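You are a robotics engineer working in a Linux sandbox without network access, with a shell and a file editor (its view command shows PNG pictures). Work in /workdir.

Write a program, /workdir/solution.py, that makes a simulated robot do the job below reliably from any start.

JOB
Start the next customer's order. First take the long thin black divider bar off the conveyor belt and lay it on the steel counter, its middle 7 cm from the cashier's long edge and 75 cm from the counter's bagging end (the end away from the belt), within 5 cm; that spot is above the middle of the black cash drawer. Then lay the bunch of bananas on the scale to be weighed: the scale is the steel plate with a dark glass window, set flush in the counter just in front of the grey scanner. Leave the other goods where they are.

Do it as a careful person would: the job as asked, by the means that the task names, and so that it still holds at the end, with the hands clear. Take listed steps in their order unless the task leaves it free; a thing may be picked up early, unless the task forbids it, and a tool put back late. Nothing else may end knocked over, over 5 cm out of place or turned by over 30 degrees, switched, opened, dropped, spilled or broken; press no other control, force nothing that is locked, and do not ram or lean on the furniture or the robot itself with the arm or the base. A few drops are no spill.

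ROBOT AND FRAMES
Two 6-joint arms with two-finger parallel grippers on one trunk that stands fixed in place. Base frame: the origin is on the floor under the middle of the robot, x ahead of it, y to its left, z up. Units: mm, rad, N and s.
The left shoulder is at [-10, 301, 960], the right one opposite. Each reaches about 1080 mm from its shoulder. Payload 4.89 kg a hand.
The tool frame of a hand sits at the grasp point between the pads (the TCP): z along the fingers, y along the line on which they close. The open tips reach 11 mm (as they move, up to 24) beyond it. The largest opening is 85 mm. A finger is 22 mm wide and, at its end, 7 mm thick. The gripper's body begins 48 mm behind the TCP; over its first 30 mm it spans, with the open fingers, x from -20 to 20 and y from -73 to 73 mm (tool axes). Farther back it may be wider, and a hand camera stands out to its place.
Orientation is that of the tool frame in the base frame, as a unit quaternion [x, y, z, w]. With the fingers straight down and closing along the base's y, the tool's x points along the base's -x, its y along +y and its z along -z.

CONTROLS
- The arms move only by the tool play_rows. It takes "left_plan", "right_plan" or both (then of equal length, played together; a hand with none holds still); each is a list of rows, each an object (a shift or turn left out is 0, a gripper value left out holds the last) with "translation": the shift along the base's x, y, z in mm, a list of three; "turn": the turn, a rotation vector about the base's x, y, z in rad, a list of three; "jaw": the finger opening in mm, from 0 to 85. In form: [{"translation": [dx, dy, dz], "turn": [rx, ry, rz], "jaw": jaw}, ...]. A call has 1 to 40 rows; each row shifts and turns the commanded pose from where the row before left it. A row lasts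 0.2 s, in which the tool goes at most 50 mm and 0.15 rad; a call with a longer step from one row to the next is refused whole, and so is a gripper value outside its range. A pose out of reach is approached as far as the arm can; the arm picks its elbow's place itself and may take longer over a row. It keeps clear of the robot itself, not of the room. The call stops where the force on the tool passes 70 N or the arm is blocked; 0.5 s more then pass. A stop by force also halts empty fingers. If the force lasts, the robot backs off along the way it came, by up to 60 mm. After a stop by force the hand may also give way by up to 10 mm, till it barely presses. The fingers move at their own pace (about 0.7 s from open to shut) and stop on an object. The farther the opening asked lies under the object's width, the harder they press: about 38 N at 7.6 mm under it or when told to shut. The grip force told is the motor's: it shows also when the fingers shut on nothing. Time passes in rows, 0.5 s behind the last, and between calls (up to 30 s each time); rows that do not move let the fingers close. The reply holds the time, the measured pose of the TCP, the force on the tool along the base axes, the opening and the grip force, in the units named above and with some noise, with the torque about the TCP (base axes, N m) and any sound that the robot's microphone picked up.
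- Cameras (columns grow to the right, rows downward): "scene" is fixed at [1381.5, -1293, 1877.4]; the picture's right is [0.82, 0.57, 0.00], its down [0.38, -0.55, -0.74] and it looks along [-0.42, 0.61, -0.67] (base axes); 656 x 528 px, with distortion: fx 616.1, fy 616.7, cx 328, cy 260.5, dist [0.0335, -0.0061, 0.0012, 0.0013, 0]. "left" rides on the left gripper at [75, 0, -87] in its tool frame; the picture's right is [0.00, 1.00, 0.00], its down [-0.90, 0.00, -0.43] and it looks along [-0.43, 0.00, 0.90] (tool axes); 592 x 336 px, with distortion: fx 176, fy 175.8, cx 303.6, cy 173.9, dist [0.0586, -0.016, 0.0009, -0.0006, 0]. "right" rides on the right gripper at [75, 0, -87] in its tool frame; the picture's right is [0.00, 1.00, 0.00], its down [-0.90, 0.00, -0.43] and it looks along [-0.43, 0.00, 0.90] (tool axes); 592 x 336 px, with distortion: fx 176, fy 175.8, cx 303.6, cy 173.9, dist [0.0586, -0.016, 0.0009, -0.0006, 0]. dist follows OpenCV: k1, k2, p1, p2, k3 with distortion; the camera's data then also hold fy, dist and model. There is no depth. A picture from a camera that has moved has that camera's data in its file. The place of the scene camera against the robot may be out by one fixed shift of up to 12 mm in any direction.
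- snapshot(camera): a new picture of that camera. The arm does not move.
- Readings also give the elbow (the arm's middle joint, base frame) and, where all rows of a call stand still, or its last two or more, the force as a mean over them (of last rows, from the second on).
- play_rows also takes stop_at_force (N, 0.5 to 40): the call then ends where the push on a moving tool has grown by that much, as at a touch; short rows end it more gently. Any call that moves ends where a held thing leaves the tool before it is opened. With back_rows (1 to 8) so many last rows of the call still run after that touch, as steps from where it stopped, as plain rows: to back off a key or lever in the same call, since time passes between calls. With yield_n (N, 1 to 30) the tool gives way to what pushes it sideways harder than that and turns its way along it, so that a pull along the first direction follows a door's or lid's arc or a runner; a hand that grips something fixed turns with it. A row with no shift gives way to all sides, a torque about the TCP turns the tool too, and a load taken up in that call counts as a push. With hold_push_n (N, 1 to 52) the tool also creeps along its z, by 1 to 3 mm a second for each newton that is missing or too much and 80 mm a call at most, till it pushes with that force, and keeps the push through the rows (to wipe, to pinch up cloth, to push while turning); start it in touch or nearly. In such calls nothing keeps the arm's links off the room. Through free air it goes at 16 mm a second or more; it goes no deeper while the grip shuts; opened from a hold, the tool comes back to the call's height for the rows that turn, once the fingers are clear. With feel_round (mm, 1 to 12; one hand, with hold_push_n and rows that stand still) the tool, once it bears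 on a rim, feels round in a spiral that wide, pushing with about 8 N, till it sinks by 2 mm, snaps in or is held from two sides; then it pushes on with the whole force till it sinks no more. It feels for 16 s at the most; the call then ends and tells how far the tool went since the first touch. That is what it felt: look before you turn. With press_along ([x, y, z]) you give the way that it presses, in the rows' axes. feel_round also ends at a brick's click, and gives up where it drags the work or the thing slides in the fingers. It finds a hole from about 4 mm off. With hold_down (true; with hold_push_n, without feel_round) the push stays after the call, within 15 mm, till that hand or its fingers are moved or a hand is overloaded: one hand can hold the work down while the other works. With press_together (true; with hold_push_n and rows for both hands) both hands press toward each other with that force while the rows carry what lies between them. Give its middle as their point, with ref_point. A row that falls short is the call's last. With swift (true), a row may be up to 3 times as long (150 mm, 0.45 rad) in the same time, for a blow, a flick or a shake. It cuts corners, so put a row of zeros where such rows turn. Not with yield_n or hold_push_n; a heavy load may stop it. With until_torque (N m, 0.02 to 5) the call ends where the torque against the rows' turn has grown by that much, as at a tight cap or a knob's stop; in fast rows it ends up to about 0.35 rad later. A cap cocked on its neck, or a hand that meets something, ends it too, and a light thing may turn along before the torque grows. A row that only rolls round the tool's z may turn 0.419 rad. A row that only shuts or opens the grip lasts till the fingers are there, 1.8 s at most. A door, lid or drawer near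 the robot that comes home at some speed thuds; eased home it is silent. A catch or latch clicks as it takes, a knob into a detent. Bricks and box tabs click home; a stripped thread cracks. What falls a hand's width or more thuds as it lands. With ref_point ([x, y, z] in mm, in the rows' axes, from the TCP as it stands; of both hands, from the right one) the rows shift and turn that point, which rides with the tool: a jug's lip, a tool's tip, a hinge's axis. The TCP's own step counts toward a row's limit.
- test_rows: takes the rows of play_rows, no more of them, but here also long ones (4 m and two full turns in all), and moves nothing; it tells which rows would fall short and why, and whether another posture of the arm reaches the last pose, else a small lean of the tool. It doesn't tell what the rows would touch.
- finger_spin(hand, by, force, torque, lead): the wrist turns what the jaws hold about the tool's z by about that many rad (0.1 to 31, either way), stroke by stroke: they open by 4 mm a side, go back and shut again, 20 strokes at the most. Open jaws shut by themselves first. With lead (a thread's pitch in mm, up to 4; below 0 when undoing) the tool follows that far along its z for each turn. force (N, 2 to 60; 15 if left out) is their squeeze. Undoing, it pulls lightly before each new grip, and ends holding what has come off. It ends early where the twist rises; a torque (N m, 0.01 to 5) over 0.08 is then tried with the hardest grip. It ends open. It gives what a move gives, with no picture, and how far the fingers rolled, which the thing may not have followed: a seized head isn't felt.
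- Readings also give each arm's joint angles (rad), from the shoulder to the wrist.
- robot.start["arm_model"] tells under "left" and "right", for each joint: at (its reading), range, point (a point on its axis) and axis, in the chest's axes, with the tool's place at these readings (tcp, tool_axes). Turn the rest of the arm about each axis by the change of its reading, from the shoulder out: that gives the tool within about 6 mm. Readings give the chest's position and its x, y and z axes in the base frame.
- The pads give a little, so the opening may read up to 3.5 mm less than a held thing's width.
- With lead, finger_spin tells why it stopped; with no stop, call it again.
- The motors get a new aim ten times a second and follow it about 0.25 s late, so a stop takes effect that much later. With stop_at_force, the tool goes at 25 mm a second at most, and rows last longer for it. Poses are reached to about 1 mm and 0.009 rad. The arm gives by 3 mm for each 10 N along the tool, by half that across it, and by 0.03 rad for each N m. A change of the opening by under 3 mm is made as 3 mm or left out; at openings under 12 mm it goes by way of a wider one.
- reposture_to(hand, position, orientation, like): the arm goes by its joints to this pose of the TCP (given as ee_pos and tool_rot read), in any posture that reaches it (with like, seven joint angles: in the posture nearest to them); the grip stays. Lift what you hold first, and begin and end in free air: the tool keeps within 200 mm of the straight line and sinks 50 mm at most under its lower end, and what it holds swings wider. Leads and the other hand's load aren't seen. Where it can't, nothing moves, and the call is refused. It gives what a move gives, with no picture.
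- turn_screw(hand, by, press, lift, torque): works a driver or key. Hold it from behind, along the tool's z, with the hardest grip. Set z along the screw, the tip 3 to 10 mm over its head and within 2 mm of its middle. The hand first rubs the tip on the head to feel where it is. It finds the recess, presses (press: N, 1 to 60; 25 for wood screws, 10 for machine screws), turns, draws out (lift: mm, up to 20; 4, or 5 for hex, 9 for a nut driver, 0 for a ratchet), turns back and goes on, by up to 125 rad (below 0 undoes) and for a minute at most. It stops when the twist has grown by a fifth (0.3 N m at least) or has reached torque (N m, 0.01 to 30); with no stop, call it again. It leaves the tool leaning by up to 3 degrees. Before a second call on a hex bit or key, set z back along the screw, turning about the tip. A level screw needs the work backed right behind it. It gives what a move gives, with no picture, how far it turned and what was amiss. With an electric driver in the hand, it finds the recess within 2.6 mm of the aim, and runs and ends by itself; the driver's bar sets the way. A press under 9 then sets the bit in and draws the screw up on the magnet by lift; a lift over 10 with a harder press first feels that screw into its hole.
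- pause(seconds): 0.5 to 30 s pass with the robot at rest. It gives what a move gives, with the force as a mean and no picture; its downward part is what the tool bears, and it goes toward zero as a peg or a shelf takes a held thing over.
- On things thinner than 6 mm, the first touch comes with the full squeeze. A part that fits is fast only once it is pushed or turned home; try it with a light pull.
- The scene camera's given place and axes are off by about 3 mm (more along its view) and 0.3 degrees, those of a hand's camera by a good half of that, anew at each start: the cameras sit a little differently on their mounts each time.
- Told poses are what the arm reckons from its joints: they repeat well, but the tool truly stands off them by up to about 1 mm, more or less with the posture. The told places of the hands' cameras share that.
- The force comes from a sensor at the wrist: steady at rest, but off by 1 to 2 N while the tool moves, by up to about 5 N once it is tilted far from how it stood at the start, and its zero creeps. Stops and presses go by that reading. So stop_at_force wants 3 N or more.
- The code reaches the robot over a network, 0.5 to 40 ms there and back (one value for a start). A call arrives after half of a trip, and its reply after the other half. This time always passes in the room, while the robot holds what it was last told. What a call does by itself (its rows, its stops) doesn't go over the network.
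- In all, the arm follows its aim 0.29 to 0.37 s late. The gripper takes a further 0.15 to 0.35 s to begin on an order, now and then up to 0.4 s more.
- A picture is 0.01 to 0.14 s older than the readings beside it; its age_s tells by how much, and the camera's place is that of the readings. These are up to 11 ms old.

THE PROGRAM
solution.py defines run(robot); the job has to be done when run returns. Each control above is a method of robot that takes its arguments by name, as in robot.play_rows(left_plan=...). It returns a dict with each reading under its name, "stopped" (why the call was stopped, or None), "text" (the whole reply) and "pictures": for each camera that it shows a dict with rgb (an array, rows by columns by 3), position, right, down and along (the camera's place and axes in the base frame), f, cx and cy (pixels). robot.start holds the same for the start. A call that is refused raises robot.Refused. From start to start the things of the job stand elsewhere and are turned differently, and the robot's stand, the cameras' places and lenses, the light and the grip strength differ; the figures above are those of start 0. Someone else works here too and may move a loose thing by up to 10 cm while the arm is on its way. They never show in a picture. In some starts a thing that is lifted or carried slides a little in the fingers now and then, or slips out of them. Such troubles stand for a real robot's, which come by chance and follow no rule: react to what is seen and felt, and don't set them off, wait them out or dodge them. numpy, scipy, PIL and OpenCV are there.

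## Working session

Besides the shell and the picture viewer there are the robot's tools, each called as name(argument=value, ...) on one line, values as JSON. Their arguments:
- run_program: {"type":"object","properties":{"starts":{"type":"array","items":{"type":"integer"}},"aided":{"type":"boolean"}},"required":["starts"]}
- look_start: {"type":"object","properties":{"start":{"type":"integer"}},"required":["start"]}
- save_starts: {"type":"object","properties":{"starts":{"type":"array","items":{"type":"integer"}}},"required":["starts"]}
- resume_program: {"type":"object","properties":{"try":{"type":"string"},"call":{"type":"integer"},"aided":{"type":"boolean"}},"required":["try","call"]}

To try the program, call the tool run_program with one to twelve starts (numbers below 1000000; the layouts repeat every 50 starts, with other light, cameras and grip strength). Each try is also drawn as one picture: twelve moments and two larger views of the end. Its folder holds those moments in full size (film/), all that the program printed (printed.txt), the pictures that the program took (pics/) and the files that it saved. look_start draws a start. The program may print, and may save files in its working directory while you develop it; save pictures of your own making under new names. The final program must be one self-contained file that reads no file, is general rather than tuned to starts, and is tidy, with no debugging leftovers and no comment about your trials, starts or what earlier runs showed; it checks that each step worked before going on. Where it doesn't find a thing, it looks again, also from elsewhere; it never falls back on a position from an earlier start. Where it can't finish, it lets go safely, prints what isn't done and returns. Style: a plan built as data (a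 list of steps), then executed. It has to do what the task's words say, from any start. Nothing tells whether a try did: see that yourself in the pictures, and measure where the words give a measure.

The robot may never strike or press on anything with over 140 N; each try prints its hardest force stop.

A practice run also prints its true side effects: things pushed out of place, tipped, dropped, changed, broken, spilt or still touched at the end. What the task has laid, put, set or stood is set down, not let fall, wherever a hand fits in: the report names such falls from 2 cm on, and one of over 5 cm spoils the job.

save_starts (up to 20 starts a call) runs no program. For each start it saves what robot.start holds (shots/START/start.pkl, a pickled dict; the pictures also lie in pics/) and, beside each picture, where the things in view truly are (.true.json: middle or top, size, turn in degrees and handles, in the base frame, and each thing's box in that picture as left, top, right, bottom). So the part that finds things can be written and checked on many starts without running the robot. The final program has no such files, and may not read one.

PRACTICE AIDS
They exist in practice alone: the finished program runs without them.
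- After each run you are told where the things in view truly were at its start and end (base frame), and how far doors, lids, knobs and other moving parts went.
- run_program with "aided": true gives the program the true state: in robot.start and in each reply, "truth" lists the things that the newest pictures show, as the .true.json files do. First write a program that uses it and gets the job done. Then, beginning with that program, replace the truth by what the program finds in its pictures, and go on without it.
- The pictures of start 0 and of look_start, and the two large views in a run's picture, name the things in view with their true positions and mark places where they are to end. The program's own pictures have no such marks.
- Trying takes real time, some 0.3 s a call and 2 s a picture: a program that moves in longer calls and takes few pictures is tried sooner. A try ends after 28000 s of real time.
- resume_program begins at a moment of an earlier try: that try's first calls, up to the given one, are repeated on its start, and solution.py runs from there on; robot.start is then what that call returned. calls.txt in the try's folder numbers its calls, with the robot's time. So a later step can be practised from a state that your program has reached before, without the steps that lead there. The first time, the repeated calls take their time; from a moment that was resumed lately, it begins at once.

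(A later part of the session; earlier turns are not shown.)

```bash
cd /workdir; cat dev/core.py
```

```text
"""Checkout job: lay the divider bar on the counter, then the bananas on the scale.

The left hand only looks; the right hand does the work.  Lengths are in mm and angles in
rad.  A thing's pose on the counter is (x, y, yaw) in the base frame.  A hand's pose is
(x, y, z, yaw, tilt): its fingers point down and lean by `tilt` toward `yaw`.
"""
from typing import NamedTuple

import cv2
import numpy as np
from scipy.ndimage import map_coordinates
from scipy.optimize import least_squares
from scipy.spatial.transform import Rotation

# The counter's frame stands on the corner of the cashier's edge and the bagging end:
# x runs across the counter, y along it and out past that end.
COUNTER_Z = 870.0
BAR_GOAL = (70.0, -750.0)
BAR_TOLERANCE = 25.0

# Shapes, each in its own frame.  A rectangle is (x from, x to, y from, y to).
BAR_LENGTH, BAR_SIDE = 360.0, 28.0
PLATE_HALF = (149.0, 111.0)
WINDOW = (-46, 80, -53, 53)
SCANNER = (152, 380, -88, 88)
# Half of the bunch as chains of spheres (x toward the crown, y, z, radius).
BUNCH_CHAINS = (
    ((80, 3, 56, 5), (64, 3, 37, 6), (41, 6, 23, 15), (5, 10, 17, 17),
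     (-30, 14, 21, 18), (-65, 16, 37, 14), (-79, 18, 50, 6)),
    ((80, 7, 56, 5), (64, 6, 38, 6), (40, 11, 24, 16), (7, 25, 18, 17),
     (-28, 37, 25, 18), (-54, 47, 37, 15), (-67, 52, 49, 7)),
    ((95, 0, 68, 6), (92, 17, 66, 6)),
)

CARRY_HEIGHT = 25.0      # of a carried thing over the counter
TRAVEL_HEIGHT = 160.0    # of the empty hand over the counter
HOVER = 65.0             # of the hand before a grip, back along its fingers
TOUCH_N = 5.0
JAW_STEP = 3.05          # the least change of opening that the gripper makes
FRUIT_GRIP_N = 14.0      # one more jaw step from here still doesn't bruise a banana
HAND_HALF_WIDTH = 72.0


class Trouble(Exception):
    """An action didn't have the effect that it should."""


# ---------------------------------------------------------------- geometry

def unit(yaw):
    return np.array([np.cos(yaw), np.sin(yaw)])


def wrap(angle, low=-np.pi, period=2 * np.pi):
    return (angle - low) % period + low


def to_base(pose, points):
    """Points (x, y) given in the frame of `pose`, in the base frame."""
    return np.asarray(points, float) @ [unit(pose[2]), unit(pose[2] + np.pi / 2)] + pose[:2]


def to_local(pose, points):
    """Points (x, y) of the base frame, in the frame of `pose`."""
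    return (np.asarray(points, float) - pose[:2]) @ [unit(-pose[2]), unit(np.pi / 2 - pose[2])]


def with_last(points, last):
    """Points (x, y) with a third value, a height or a yaw, added."""
    points = np.asarray(points, float)
    return np.concatenate([points, np.broadcast_to(last, points.shape[:-1])[..., None]], -1)


def grid(xs, ys):
    return np.stack(np.meshgrid(xs, ys), -1)


def distance(a, b):
    return float(np.linalg.norm(np.subtract(a[:2], b[:2])))


def in_between(stops, parts):
    """The path through `stops`, with each leg cut into so many parts."""
    legs = [np.linspace(a, b, parts, endpoint=False) for a, b in zip(stops, stops[1:])]
    return np.vstack(legs + [stops[-1]])


BUNCH = np.vstack([in_between(chain, 4) * (1, side, 1, 1)
                   for chain in BUNCH_CHAINS for side in (1, -1)])


def bunch_spheres(pose):
    return with_last(to_base(pose, BUNCH[:, :2]), COUNTER_Z + BUNCH[:, 2])


# ---------------------------------------------------------------- pictures

class View:
    """A picture with its camera.  `jaw` is the opening of the hand that the camera rides on."""

    def __init__(self, picture, jaw=None):
        self.position = np.asarray(picture["position"], float)
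        self.axes = np.array([picture[name] for name in ("right", "down", "along")], float)
        self.focal = np.array([picture["f"], picture.get("fy", picture["f"])])
        self.centre = np.array([picture["cx"], picture["cy"]])
        self.dist = np.asarray(picture.get("dist", np.zeros(5)), float)
        self.rgb = cv2.GaussianBlur(np.asarray(picture["rgb"], np.float32), (0, 0), 0.7)
        self.light = np.log(self.rgb.mean(2) + 8)
        self.clear = np.ones(self.light.shape, bool)
        if jaw is not None:
            self.clear = ~self._gripper(jaw)

    def _gripper(self, jaw):
        rows, columns = self.light.shape
        spot = (grid(np.arange(columns), np.arange(rows)) - self.centre) / self.focal
        beside, down = np.abs(spot[..., 0]) - 0.004 * jaw, spot[..., 1]
        fingers = (beside > -0.03) & (down > 0.13 + 0.3 * np.maximum(0, beside - 0.25))
        return fingers | (down > 0.62)

    def pixels(self, points):
        """Where points of the base frame show; far outside the picture if they can't."""
        seen = (points - self.position) @ self.axes.T
        depth = np.maximum(seen[..., 2], 1e-3)
        x, y = seen[..., 0] / depth, seen[..., 1] / depth
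        k1, k2, p1, p2, k3 = self.dist
        r2 = x * x + y * y
        gain = 1 + r2 * (k1 + r2 * (k2 + r2 * k3))
        bent = np.stack([x * gain + 2 * p1 * x * y + p2 * (r2 + 2 * x * x),
                         y * gain + 2 * p2 * x * y + p1 * (r2 + 2 * y * y)], -1)
        return np.where((r2 < 4)[..., None], bent * self.focal + self.centre, -1e4)

    def rays(self, pixels):
        bent = ((np.asarray(pixels, float) - self.centre) / self.focal).reshape(-1, 1, 2)
        rays = with_last(cv2.undistortPoints(bent, np.eye(3), self.dist)[:, 0], 1) @ self.axes
        return rays / np.linalg.norm(rays, axis=1, keepdims=True)

    def meet(self, rays, z):
        """Where rays from the camera meet the level z."""
        reach = (z - self.position[2]) / np.minimum(rays[:, 2:], -1e-6)
        return self.position[:2] + rays[:, :2] * reach

    def read(self, image, points):
        """The image's values at points of the base frame, and which of them are in sight."""
        where = np.moveaxis(self.pixels(points), -1, 0)[::-1]
        return (map_coordinates(image, where, np.float32, order=1, mode="nearest"),
                map_coordinates(self.clear, where, order=0))

    def blue(self):
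        red, green, blue = cv2.split(self.rgb)
        return (blue > 1.5 * red + 8) & (blue > 1.2 * green)

    def yellow(self):
        red, green, blue = cv2.split(self.rgb)
        return ((np.minimum(red, green) - blue > 0.3 * np.maximum(red, green))
                & (red > 0.85 * green) & (green > 0.68 * red) & (red > 55))

    def coloured(self):
        return np.ptp(self.rgb, axis=2) > 0.4 * self.rgb.max(2) + 6


class Map:
    """A square of a view, redrawn as from straight above for things at one height."""

    def __init__(self, view, middle, half, step, height=0.0):
        ticks = np.arange(-half, half + 1, step)
        self.view, self.step = view, step
        self.points = with_last(grid(middle[0] + ticks, middle[1] + ticks), COUNTER_Z + height)

    def of(self, image):
        values, in_sight = self.view.read(image, self.points)
        return values * in_sight

    def dark(self, width, contrast):
        """From 0 to 1, how surely a spot belongs to something dark and narrower than `width`."""
        light, in_sight = self.view.read(self.view.light, self.points)
        disc = cv2.getStructuringElement(cv2.MORPH_ELLIPSE, (int(width / self.step) | 1,) * 2)
        depth = cv2.morphologyEx(light, cv2.MORPH_BLACKHAT, disc)
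        return np.minimum(depth / contrast, 1) * in_sight

    def match(self, pattern, yaws):
        """The best (score, pose) at each yaw, best first.

        A pattern lists (layer, rectangle, weight); a pose scores the weighted sum of the
        layers' means over their rectangles.
        """
        half = int(1.42 * max(np.abs(box).max() for _, box, _ in pattern) / self.step) + 1
        ticks = np.arange(-half, half + 1) * self.step
        found = []
        for yaw in yaws:
            x, y = np.moveaxis(to_local((0, 0, yaw), grid(ticks, ticks)), -1, 0)
            score = 0
            for layer, (x0, x1, y0, y1), weight in pattern:
                inside = (x >= x0) & (x <= x1) & (y >= y0) & (y <= y1)
                score += cv2.filter2D(layer, -1, inside * (weight / inside.sum()),
                                      borderType=cv2.BORDER_CONSTANT)
            best = np.unravel_index(score.argmax(), score.shape)
            found.append((float(score[best]), with_last(self.points[best][:2], yaw)))
        return sorted(found, key=lambda item: -item[0])


# ---------------------------------------------------------------- finding things

def find_front_end(view):
    """Roughly where the blue front under the counter's top ends."""
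    area = Map(view, view.position + (150, 150, 0), 600, 5)
    blue = area.of(view.blue())
    pattern = [(blue, (-25, 0, -350, 0), 1), (blue, (5, 60, -350, 0), -1),
               (blue, (-25, 60, 5, 150), -1)]
    score, pose = area.match(pattern, np.radians(np.arange(-20, 21, 2)))[0]
    return pose if score > 0.6 else None


def find_corner(view, guess):
    """The counter's frame, from a view that shows blue cabinet under both edges of the corner."""
    area = Map(view, guess, 520, 2, height=-10)
    blue = area.of(view.blue())
    pattern = [(blue, (-16, -1, -450, 0), 0.6), (blue, (1, 16, -450, 0), -0.6),
               (blue, (0, 300, 1, 16), 0.4), (blue, (0, 300, -16, -1), -0.4)]
    score, pose = area.match(pattern, guess[2] + np.radians(np.arange(-3, 3.1, 0.25)))[0]
    return pose if score > 0.7 else None


def find_scale(view, near, yaw):
    """The scale: a thin seam round a plate with a dark window."""
    area = Map(view, near, 450, 3)
    seam, glass = area.dark(15, 0.15), area.dark(140, 0.5)
    x, y = PLATE_HALF
    pattern = [(seam, (-x - 3, -x + 3, -y, y), 0.2), (seam, (-x, x, -y - 3, -y + 3), 0.2),
               (seam, (-x, x, y - 3, y + 3), 0.2), (seam, (15 - x, -60, 15 - y, y - 15), -0.6),
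               (glass, WINDOW, 0.55), (glass, (-x, x, -y, y), -0.55)]
    score, pose = area.match(pattern, [yaw])[0]
    return pose if score > 0.4 else None


def bar_contrast(view, pose, blur=1.0):
    """Up to 1: how well the outline of a bar at this pose follows edges in the picture."""
    top = COUNTER_Z + BAR_SIDE
    foot = to_base(pose, grid((-0.5, 0.5), (-0.5, 0.5)).reshape(4, 2) * (BAR_LENGTH, BAR_SIDE))
    corners = np.vstack([foot, view.meet(with_last(foot, COUNTER_Z) - view.position, top)])
    hull = corners[cv2.convexHull(corners.astype(np.float32), returnPoints=False)[:, 0]]
    sides = np.roll(hull, -1, 0) - hull
    lengths = np.linalg.norm(sides, axis=1, keepdims=True)
    outward = with_last(sides[:, ::-1] * (1, -1) / lengths, 0)[:, None]
    shares = np.linspace(0.03, 0.97, 30)[:, None]
    points = with_last(hull[:, None] + shares * sides[:, None], top)
    per_mm = np.linalg.norm(view.pixels(points + outward) - view.pixels(points), axis=-1)
    reach = outward * blur * np.clip(1.8 / (per_mm + 1e-6), 2, 12)[..., None]
    (outer, inner), in_sight = view.read(view.light, np.stack([points + reach, points - reach]))
    contrast = np.tanh((outer - inner) / 0.5)
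    contrast = np.maximum(contrast, -0.5 * contrast)  # a glossy bar can outshine the belt
    weights = np.minimum(lengths, 3 * BAR_SIDE) * in_sight.all(0)
    return float((weights * contrast).sum() / max(weights.sum(), 3 * BAR_SIDE))


def fit_bar(view, guess):
    """(contrast, pose) of the bar that fits best near a guess."""
    def moved(along, near, far):
        return with_last(to_base(guess, (along, (near + far) / 2)),
                         guess[2] + (far - near) / BAR_LENGTH)

    shift = np.zeros(3)
    for blur, step in ((2.5, 3.0), (1.5, 1.5), (1.0, 0.5)):
        for way in ((0, 1, 1), (0, 0, 1), (0, 1, 0), (3, 0, 0)):
            tries = shift + np.outer(np.arange(-5, 6) * step, way)
            shift = max(tries, key=lambda s: bar_contrast(view, moved(*s), blur)
                        - 0.001 * np.abs(s).sum())
    return bar_contrast(view, moved(*shift)), moved(*shift)


def find_bar(view, near):
    """The divider: a colourless dark streak of its size with an outline to match."""
    area = Map(view, near, 420, 5, height=BAR_SIDE / 2)
    dark = area.dark(70, 0.5) * (1 - area.of(view.coloured()))
    x, y = BAR_LENGTH / 2, BAR_SIDE / 2
    pattern = [(dark, (-x, x, -y, y), 1.4), (dark, (-x - 40, x + 40, -y - 30, y + 30), -1.4)]
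    guesses = area.match(pattern, np.radians(np.arange(0, 180, 3)))[:4]
    fits = [fit_bar(view, pose) for score, pose in guesses if score > 0.2]
    contrast, pose = max(fits, key=lambda fit: fit[0], default=(0, None))
    return pose if contrast > 0.3 else None


def track_bar(view, pose):
    """The bar from close by, if it still lies about there."""
    contrast, pose = fit_bar(view, pose)
    return pose if contrast > 0.3 else None


def yellow_outlines(view):
    """For each yellow patch, the rays through its outline where nothing cuts it off."""
    patches = cv2.morphologyEx(view.yellow().astype(np.uint8), cv2.MORPH_CLOSE, np.ones((3, 3)))
    inner = cv2.erode(view.clear.astype(np.uint8), np.ones((5, 5)), borderValue=0)
    contours = cv2.findContours(patches, cv2.RETR_EXTERNAL, cv2.CHAIN_APPROX_NONE)[0]
    outlines = [line[inner[line[:, 0, 1], line[:, 0, 0]] > 0] for line in contours]
    return [view.rays(line) for line in outlines if len(line) > 20]


def fit_bunch(view, outlines, guess):
    """(agreement up to 1, pose) of the bunch that fits the yellow outlines best near a guess."""
    rays = np.vstack(outlines + [np.empty((0, 3))])
    middle = bunch_spheres(guess).mean(0) - view.position
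    rays = rays[np.linalg.norm(np.cross(rays, middle), axis=1) < 125]
    if len(rays) < 30:
        return 0.0, guess
    rays = rays[::1 + len(rays) // 200]

    def misses(pose):
        spheres = bunch_spheres(pose) - view.position
        squares = (spheres ** 2).sum(1) - (rays @ spheres.T) ** 2
        return (np.sqrt(np.maximum(squares, 0)) - BUNCH[:, 3]).min(1)

    pose = guess
    for slack in (8.0, 2.0):
        pose = least_squares(lambda p: np.append(misses(p), (p - guess) * (0.1, 0.1, 10)), pose,
                             x_scale=(1, 1, 0.015), loss="cauchy", f_scale=slack, max_nfev=25).x
    yellow, in_sight = view.read(view.yellow(), bunch_spheres(pose))
    filled = yellow[in_sight].sum() / max(in_sight.sum(), 10)
    return float(filled * np.mean(np.abs(misses(pose)) < 4)), pose


def find_bunch(view, near):
    """The bananas: a yellow patch with the outline of the bunch."""
    outlines = yellow_outlines(view)
    fits = []
    for rays in outlines:
        middle, radius = cv2.minEnclosingCircle(view.meet(rays, COUNTER_Z + 35).astype(np.float32))
        if 55 < radius < 140 and distance(middle, near) < 450:
            fits += [fit_bunch(view, outlines, with_last(middle, yaw))
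                     for yaw in np.arange(0, 2 * np.pi, np.pi / 4)]
    agreement, pose = max(fits, key=lambda fit: fit[0], default=(0, None))
    return pose if agreement > 0.6 else None


def track_bunch(view, pose):
    """The bananas from close by, if they still lie about there."""
< truncated lines 336-420 >
...        change = [np.linalg.norm(aim[:3] - last[:3]), np.linalg.norm(aim[3:] - last[3:])]
            for pose in np.linspace(last, aim, int(max(change / limits)) + 2)[1:]:
                turned = tool_rotation(*pose[3:])
                rows.append({"translation": (pose[:3] - last[:3]).tolist(),
                             "turn": (turned * rotation.inv()).as_rotvec().tolist()})
                last, rotation = pose, turned
        for first in range(0, len(rows), 40):
            if self._play(rows[first:first + 40], **options):
                break
        return self.reply["stopped"]

    def _play(self, rows, **options):
        self.reply = self.robot.play_rows(**{f"{self.side}_plan": rows}, **options)
        return self.reply["stopped"]


def backed_off(pose, length):
    """A hand's pose, drawn back along its fingers."""
    yaw, tilt = pose[3:]
    return pose + length * np.array([*-np.sin(tilt) * unit(yaw), np.cos(tilt), 0, 0])


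class Grip(NamedTuple):
    """How the hand sits on a thing that lies on the counter."""
    along: float     # from the thing's middle along its x
    height: float    # over the counter
    turn: float      # the hand's yaw less the thing's
    tilt: float
    opening: float   # of the jaws, to come and to leave

    def hand_pose(self, thing, lift=0.0):
        return np.array([*to_base(thing, (self.along, 0)), COUNTER_Z + self.height + lift,
                         thing[2] + self.turn, self.tilt])


# ---------------------------------------------------------------- the job

class Checkout:
    """What is known of the checkout, and the actions that the plan is made of."""

    def __init__(self, robot):
        self.robot = robot
        self.left, self.hand = Hand(robot, "left"), Hand(robot, "right")
        self.counter = self.scale = self.bar = self.bunch = None
        self.view = None          # the right hand's latest picture
        self.grip = None          # set while the fingers stand round a thing
        self.empty_load = 0.0

    # Places and looks

    def spot(self, inward, along, yaw=0.0):
        """A pose given in the counter's frame."""
        return with_last(to_base(self.counter, (inward, along)), self.counter[2] + yaw)

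    def inward(self, place):
        return to_local(self.counter, place[:2])[0]

    def along(self, place):
        return to_local(self.counter, place[:2])[1]

    def scene(self):
        return View(self.robot.snapshot(camera="scene")["pictures"]["scene"])

    def look_at(self, place):
        """Look at a place from above; the farther in it is, the more from the cashier's side."""
        inward = np.clip(self.inward(place), 120, 640)
        height, back, tilt = (np.interp(inward, (300, 600), ends)
                              for ends in ((265, 230), (55, 150), np.radians((15, 35))))
        x, y, yaw = self.spot(inward - back, self.along(place))
        self.hand.travel(np.array([x, y, COUNTER_Z + height, yaw, tilt]))
        if self.hand.jaw < 80:
            self.hand.set_jaw(85)
        self.view = self.hand.look()
        return self.view

    def search(self, name, find, places):
        """Look at one place after another until the thing is seen."""
        for place in places:
            if place is not None:
                found = find(self.look_at(place), place)
                if found is not None and distance(found, place) > 120:
                    found = find(self.look_at(found), found)
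                if found is not None:
                    return found
        raise Trouble(f"the {name} can't be found")

    def measure_counter(self):
        """Find the corner of the cashier's edge and the bagging end with the left hand."""
        def look_from(x, y):
            self.left.travel(np.array([x, y, COUNTER_Z + 330, 0, np.radians(10)]))
            return self.left.look()

        for place in ((330, 450), (300, 700), (380, 250)):
            guess = find_front_end(look_from(*place))
            if guess is not None:
                self.counter = find_corner(look_from(*to_base(guess, (-20, 200))), guess)
                if self.counter is not None:
                    return
        raise Trouble("the counter's corner can't be found")

    def locate_scale(self):
        shoulder = self.along(self.robot.start["arm_model"]["right"]["point"][0])
        places = [self.spot(inward, shoulder + aside)
                  for inward, aside in ((430, 0), (350, 150), (350, -150), (550, 0))]
        self.scale = self.search(
            "scale", lambda view, near: find_scale(view, near, self.counter[2]), places)

    def locate_bar(self):
        beside = self.along(self.scale)
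        places = [self.bar, self.spot(620, beside - 170), self.spot(560, beside - 60),
                  self.spot(560, beside - 300), self.spot(350, beside), self.spot(120, beside),
                  self.spot(*BAR_GOAL)]
        self.bar = self.search("divider bar", find_bar, places)
        self.bar[2] = wrap(self.bar[2], self.counter[2] - 0.75 * np.pi, np.pi)

    def locate_bunch(self):
        beside = self.along(self.scale)
        places = [find_bunch(self.scene(), self.spot(300, beside + 200)), self.bunch]
        places += [self.spot(200, beside + aside) for aside in (200, 0, 450)] + [self.scale]
        self.bunch = self.search("bunch of bananas", find_bunch, places)
        self.bunch[2] = wrap(self.bunch[2])

    # Taking, carrying and setting down

    def approach(self, thing, grip, track):
        """Bring the open fingers round a thing, watching that it stays put; gives its pose."""
        def still_there(pose, slack):
            seen = track(self.hand.look(), pose)
            if seen is None or distance(grip.hand_pose(seen), grip.hand_pose(pose)) > slack:
                raise Trouble("it no longer lies where it was seen")
            return seen

        self.hand.set_jaw(grip.opening)
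        self.hand.travel(backed_off(grip.hand_pose(thing), HOVER))
        thing = still_there(thing, 15)
        touched = self.hand.feel(grip.hand_pose(thing))
        if touched and self.hand.pose[2] > COUNTER_Z + grip.height + 5:
            raise Trouble("the fingers met something on their way down")
        still_there(thing, 10)
        self.empty_load = self.hand.load()
        self.grip = grip
        return thing

    def held_pose(self):
        """Where the thing in the hand is, going by the hand."""
        x, y, _, yaw, _ = self.hand.pose
        yaw -= self.grip.turn
        return with_last((x, y) - self.grip.along * unit(yaw), yaw)

    def carry(self, aim):
        """Carry the held thing to a pose, low over the counter."""
        start = self.held_pose()
        path = in_between([start, aim], 1 + int(abs(aim[2] - start[2]) / 0.06))
        self.hand.move(*[self.grip.hand_pose(pose, CARRY_HEIGHT) for pose in path], pace=0.55)
        if not self.hand.holds:
            raise Trouble("it slipped out of the fingers")

    def lift(self):
        self.hand.move(self.grip.hand_pose(self.held_pose(), CARRY_HEIGHT), pace=0.15)

    def let_go(self):
        """Set down whatever the hand holds, open the fingers and draw them clear."""
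        if self.grip is not None:
            if self.hand.holds and self.hand.pose[2] > COUNTER_Z + self.grip.height + 2:
                self.hand.feel(self.grip.hand_pose(self.held_pose(), -6))
            self.hand.set_jaw(self.grip.opening)
            self.grip = None
        self.hand.rise()

    # The divider bar

    def bar_route(self, bunch, margin=0.0):
        """Stops that take the bar to its goal past the bananas, or None if they are in the way.

        The bar is drawn out lengthwise from between the scanner and the goods, turned in the
        free space in front of the scale, and taken along the cashier's edge.
        """
        stops = [self.bar]
        heading = self.bar[2] - self.counter[2]
        if self.inward(self.bar) > 400 and abs(heading) < 0.7:
            out = (self.inward(self.bar) - 400) / np.cos(heading)
            stops.append(with_last(to_base(self.bar, (-out, 0)), self.bar[2]))
        if self.along(self.bar) < self.along(self.scale) + 100:
            stops.append(self.spot(100, self.along(self.scale), heading))
        for lane in (BAR_GOAL[0], 55, 45):
            route = stops + [self.spot(*place, -np.pi / 2) for place in
                             ((lane, self.along(stops[-1])), (lane, BAR_GOAL[1]), BAR_GOAL)]
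            if route_clearance(route, bunch) > 8 + margin:
                return route[1:]
        return None

    def clear_way(self):
        """If the bananas lie in the bar's way, move them aside by as little as will do."""
        self.locate_bunch()
        self.locate_bar()
        if self.bar_route(self.bunch) is not None:
            return
        shifts = sorted(grid(range(0, 161, 20), range(0, 161, 20)).reshape(-1, 2),
                        key=np.linalg.norm)
        for shift in shifts:
            aside = self.spot(*to_local(self.counter, self.bunch[:2]) + shift,
                              self.bunch[2] - self.counter[2])
            if self.bar_route(aside, margin=10) is not None:
                self.take_bunch()
                self.carry_bunch_through([aside])
                self.let_go()
                self.locate_bunch()
                self.locate_bar()
                return
        raise Trouble("the bananas can't be put out of the bar's way")

    def bar_grip(self):
        """The grip nearest the bar's middle that is in reach and has room for the hand."""
        area = Map(self.view, self.bar, 300, 5)
        goods = cv2.erode(area.of(self.view.coloured()), np.ones((3, 3))) > 0.5
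        scanner = to_base(self.scale, grid(np.arange(*SCANNER[:2], 8), SCANNER[2:]))
        obstacles = to_local(self.bar, np.vstack([area.points[goods][:, :2], *scanner]))
        shoulder = self.robot.start["arm_model"]["right"]["point"][0]
        tilt = np.radians(25 if self.inward(self.bar) > 350 else 0)

        def room(grip):
            beside = np.abs(obstacles[:, 0] - grip.along + 30) < 45
            return np.abs(obstacles[beside, 1]).min(initial=HAND_HALF_WIDTH)

        grips = [Grip(along, 28, 0, tilt, 52) for along in (0, -35, -70, -100, -130, -160)]
        grips = [grip for grip in grips if distance(grip.hand_pose(self.bar), shoulder) < 995]
        if not grips:
            raise Trouble("the bar is out of reach")
        return max(grips, key=room)

    def take_bar(self):
        self.bar = self.approach(self.bar, self.bar_grip(), track_bar)
        self.hand.set_jaw(0)
        if not self.hand.holds or abs(self.hand.reading("width") - BAR_SIDE) > 5:
            raise Trouble("the fingers didn't close on the bar")
        self.lift()

    def carry_bar(self):
        seen = find_bunch(self.scene(), self.bunch)
        if seen is not None and distance(seen, self.bunch) > 25:
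            self.bunch = seen
        route = self.bar_route(self.bunch)
        if route is None:
            raise Trouble("the bananas lie in the bar's way")
        try:
            for stop in route:
                self.carry(stop)
        finally:
            self.bar = self.held_pose()

    def check_bar(self):
        self.locate_bar()
        miss = distance(self.bar, self.spot(*BAR_GOAL))
        if miss > BAR_TOLERANCE:
            raise Trouble(f"the bar lies {miss:.0f} mm from its goal")

    # The bananas

    def take_bunch(self):
        """Take the bunch by its neck: the fruit would wedge itself out of the fingers."""
        yaw = self.bunch[2]
        turn = 0 if abs(yaw) < np.radians(125) else -np.pi * np.sign(yaw)
        self.bunch = self.approach(self.bunch, Grip(69, 31, turn, 0, 64), track_bunch)
        self.hand.set_jaw(46)
        self.hand.squeeze(FRUIT_GRIP_N)
        if not self.hand.holds:
            raise Trouble("the fingers didn't close on the bananas")
        self.lift()

    def carry_bunch_through(self, stops):
        try:
            for stop in stops:
                if not self.hand.holds or self.hand.load() - self.empty_load < 3:
                    raise Trouble("the hand doesn't bear the bananas' weight")
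                self.hand.squeeze(FRUIT_GRIP_N - 2)
                self.carry(stop)
        finally:
            self.bunch = self.held_pose()

    def carry_bunch(self):
        """To the scale, turned in front of it so that the crown points to the cashier."""
        yaw = self.bunch[2] - self.counter[2]
        final = -self.grip.turn if self.grip.turn else np.copysign(np.radians(150), yaw)
        stops = [with_last(self.scale[:2], self.counter[2] + final)]
        if abs(self.along(self.bunch) - self.along(self.scale)) > 60 or abs(final - yaw) > 0.7:
            stops[:0] = [self.spot(250, self.along(self.scale), turned) for turned in (yaw, final)]
        self.carry_bunch_through(stops)

    def check_bunch(self):
        self.locate_bunch()
        extent = np.abs(to_local(self.scale, bunch_spheres(self.bunch)[:, :2])) + BUNCH[:, 3:]
        if (extent > PLATE_HALF).any():
            raise Trouble("the bananas reach over the scale's edge")


def route_clearance(route, bunch):
    """The least gap between the bananas and the bar, with the fingers on it, along a route."""
    fruit = bunch_spheres(bunch)[:, :2]
    gaps = []
    for pose in in_between(route, 20):
        offsets = np.abs(to_local(pose, fruit))
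        for half in ((BAR_LENGTH / 2, BAR_SIDE / 2), (BAR_LENGTH / 4, BAR_SIDE)):
            gaps.append(np.linalg.norm(np.maximum(offsets - half, 0), axis=1) - BUNCH[:, 3])
    return np.min(gaps)


# ---------------------------------------------------------------- the plan

class Step(NamedTuple):
    """Actions that are run in order, and again from the first if one of them goes wrong."""
    name: str
    tries: int
    actions: tuple


PLAN = [
    Step("measure the counter", 2, (Checkout.measure_counter,)),
    Step("find the scale", 2, (Checkout.locate_scale,)),
    Step("lay the divider bar on the counter", 8,
         (Checkout.clear_way, Checkout.take_bar, Checkout.carry_bar, Checkout.let_go,
          Checkout.check_bar)),
    Step("lay the bananas on the scale", 8,
         (Checkout.locate_bunch, Checkout.take_bunch, Checkout.carry_bunch, Checkout.let_go,
          Checkout.check_bunch)),
]


def attempt(checkout, name, actions):
    try:
        for action in actions:
            action(checkout)
    except (Trouble, checkout.robot.Refused) as trouble:
        print(f"{name}: {trouble}")
        return False
    return True


def run(robot):
    checkout = Checkout(robot)
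    for index, step in enumerate(PLAN):
        for _ in range(step.tries):
            if attempt(checkout, step.name, step.actions):
                print(f"done: {step.name}")
                break
            attempt(checkout, "let go", (Checkout.let_go,))
        else:
            print("not done: " + "; ".join(rest.name for rest in PLAN[index:]))
            return
```

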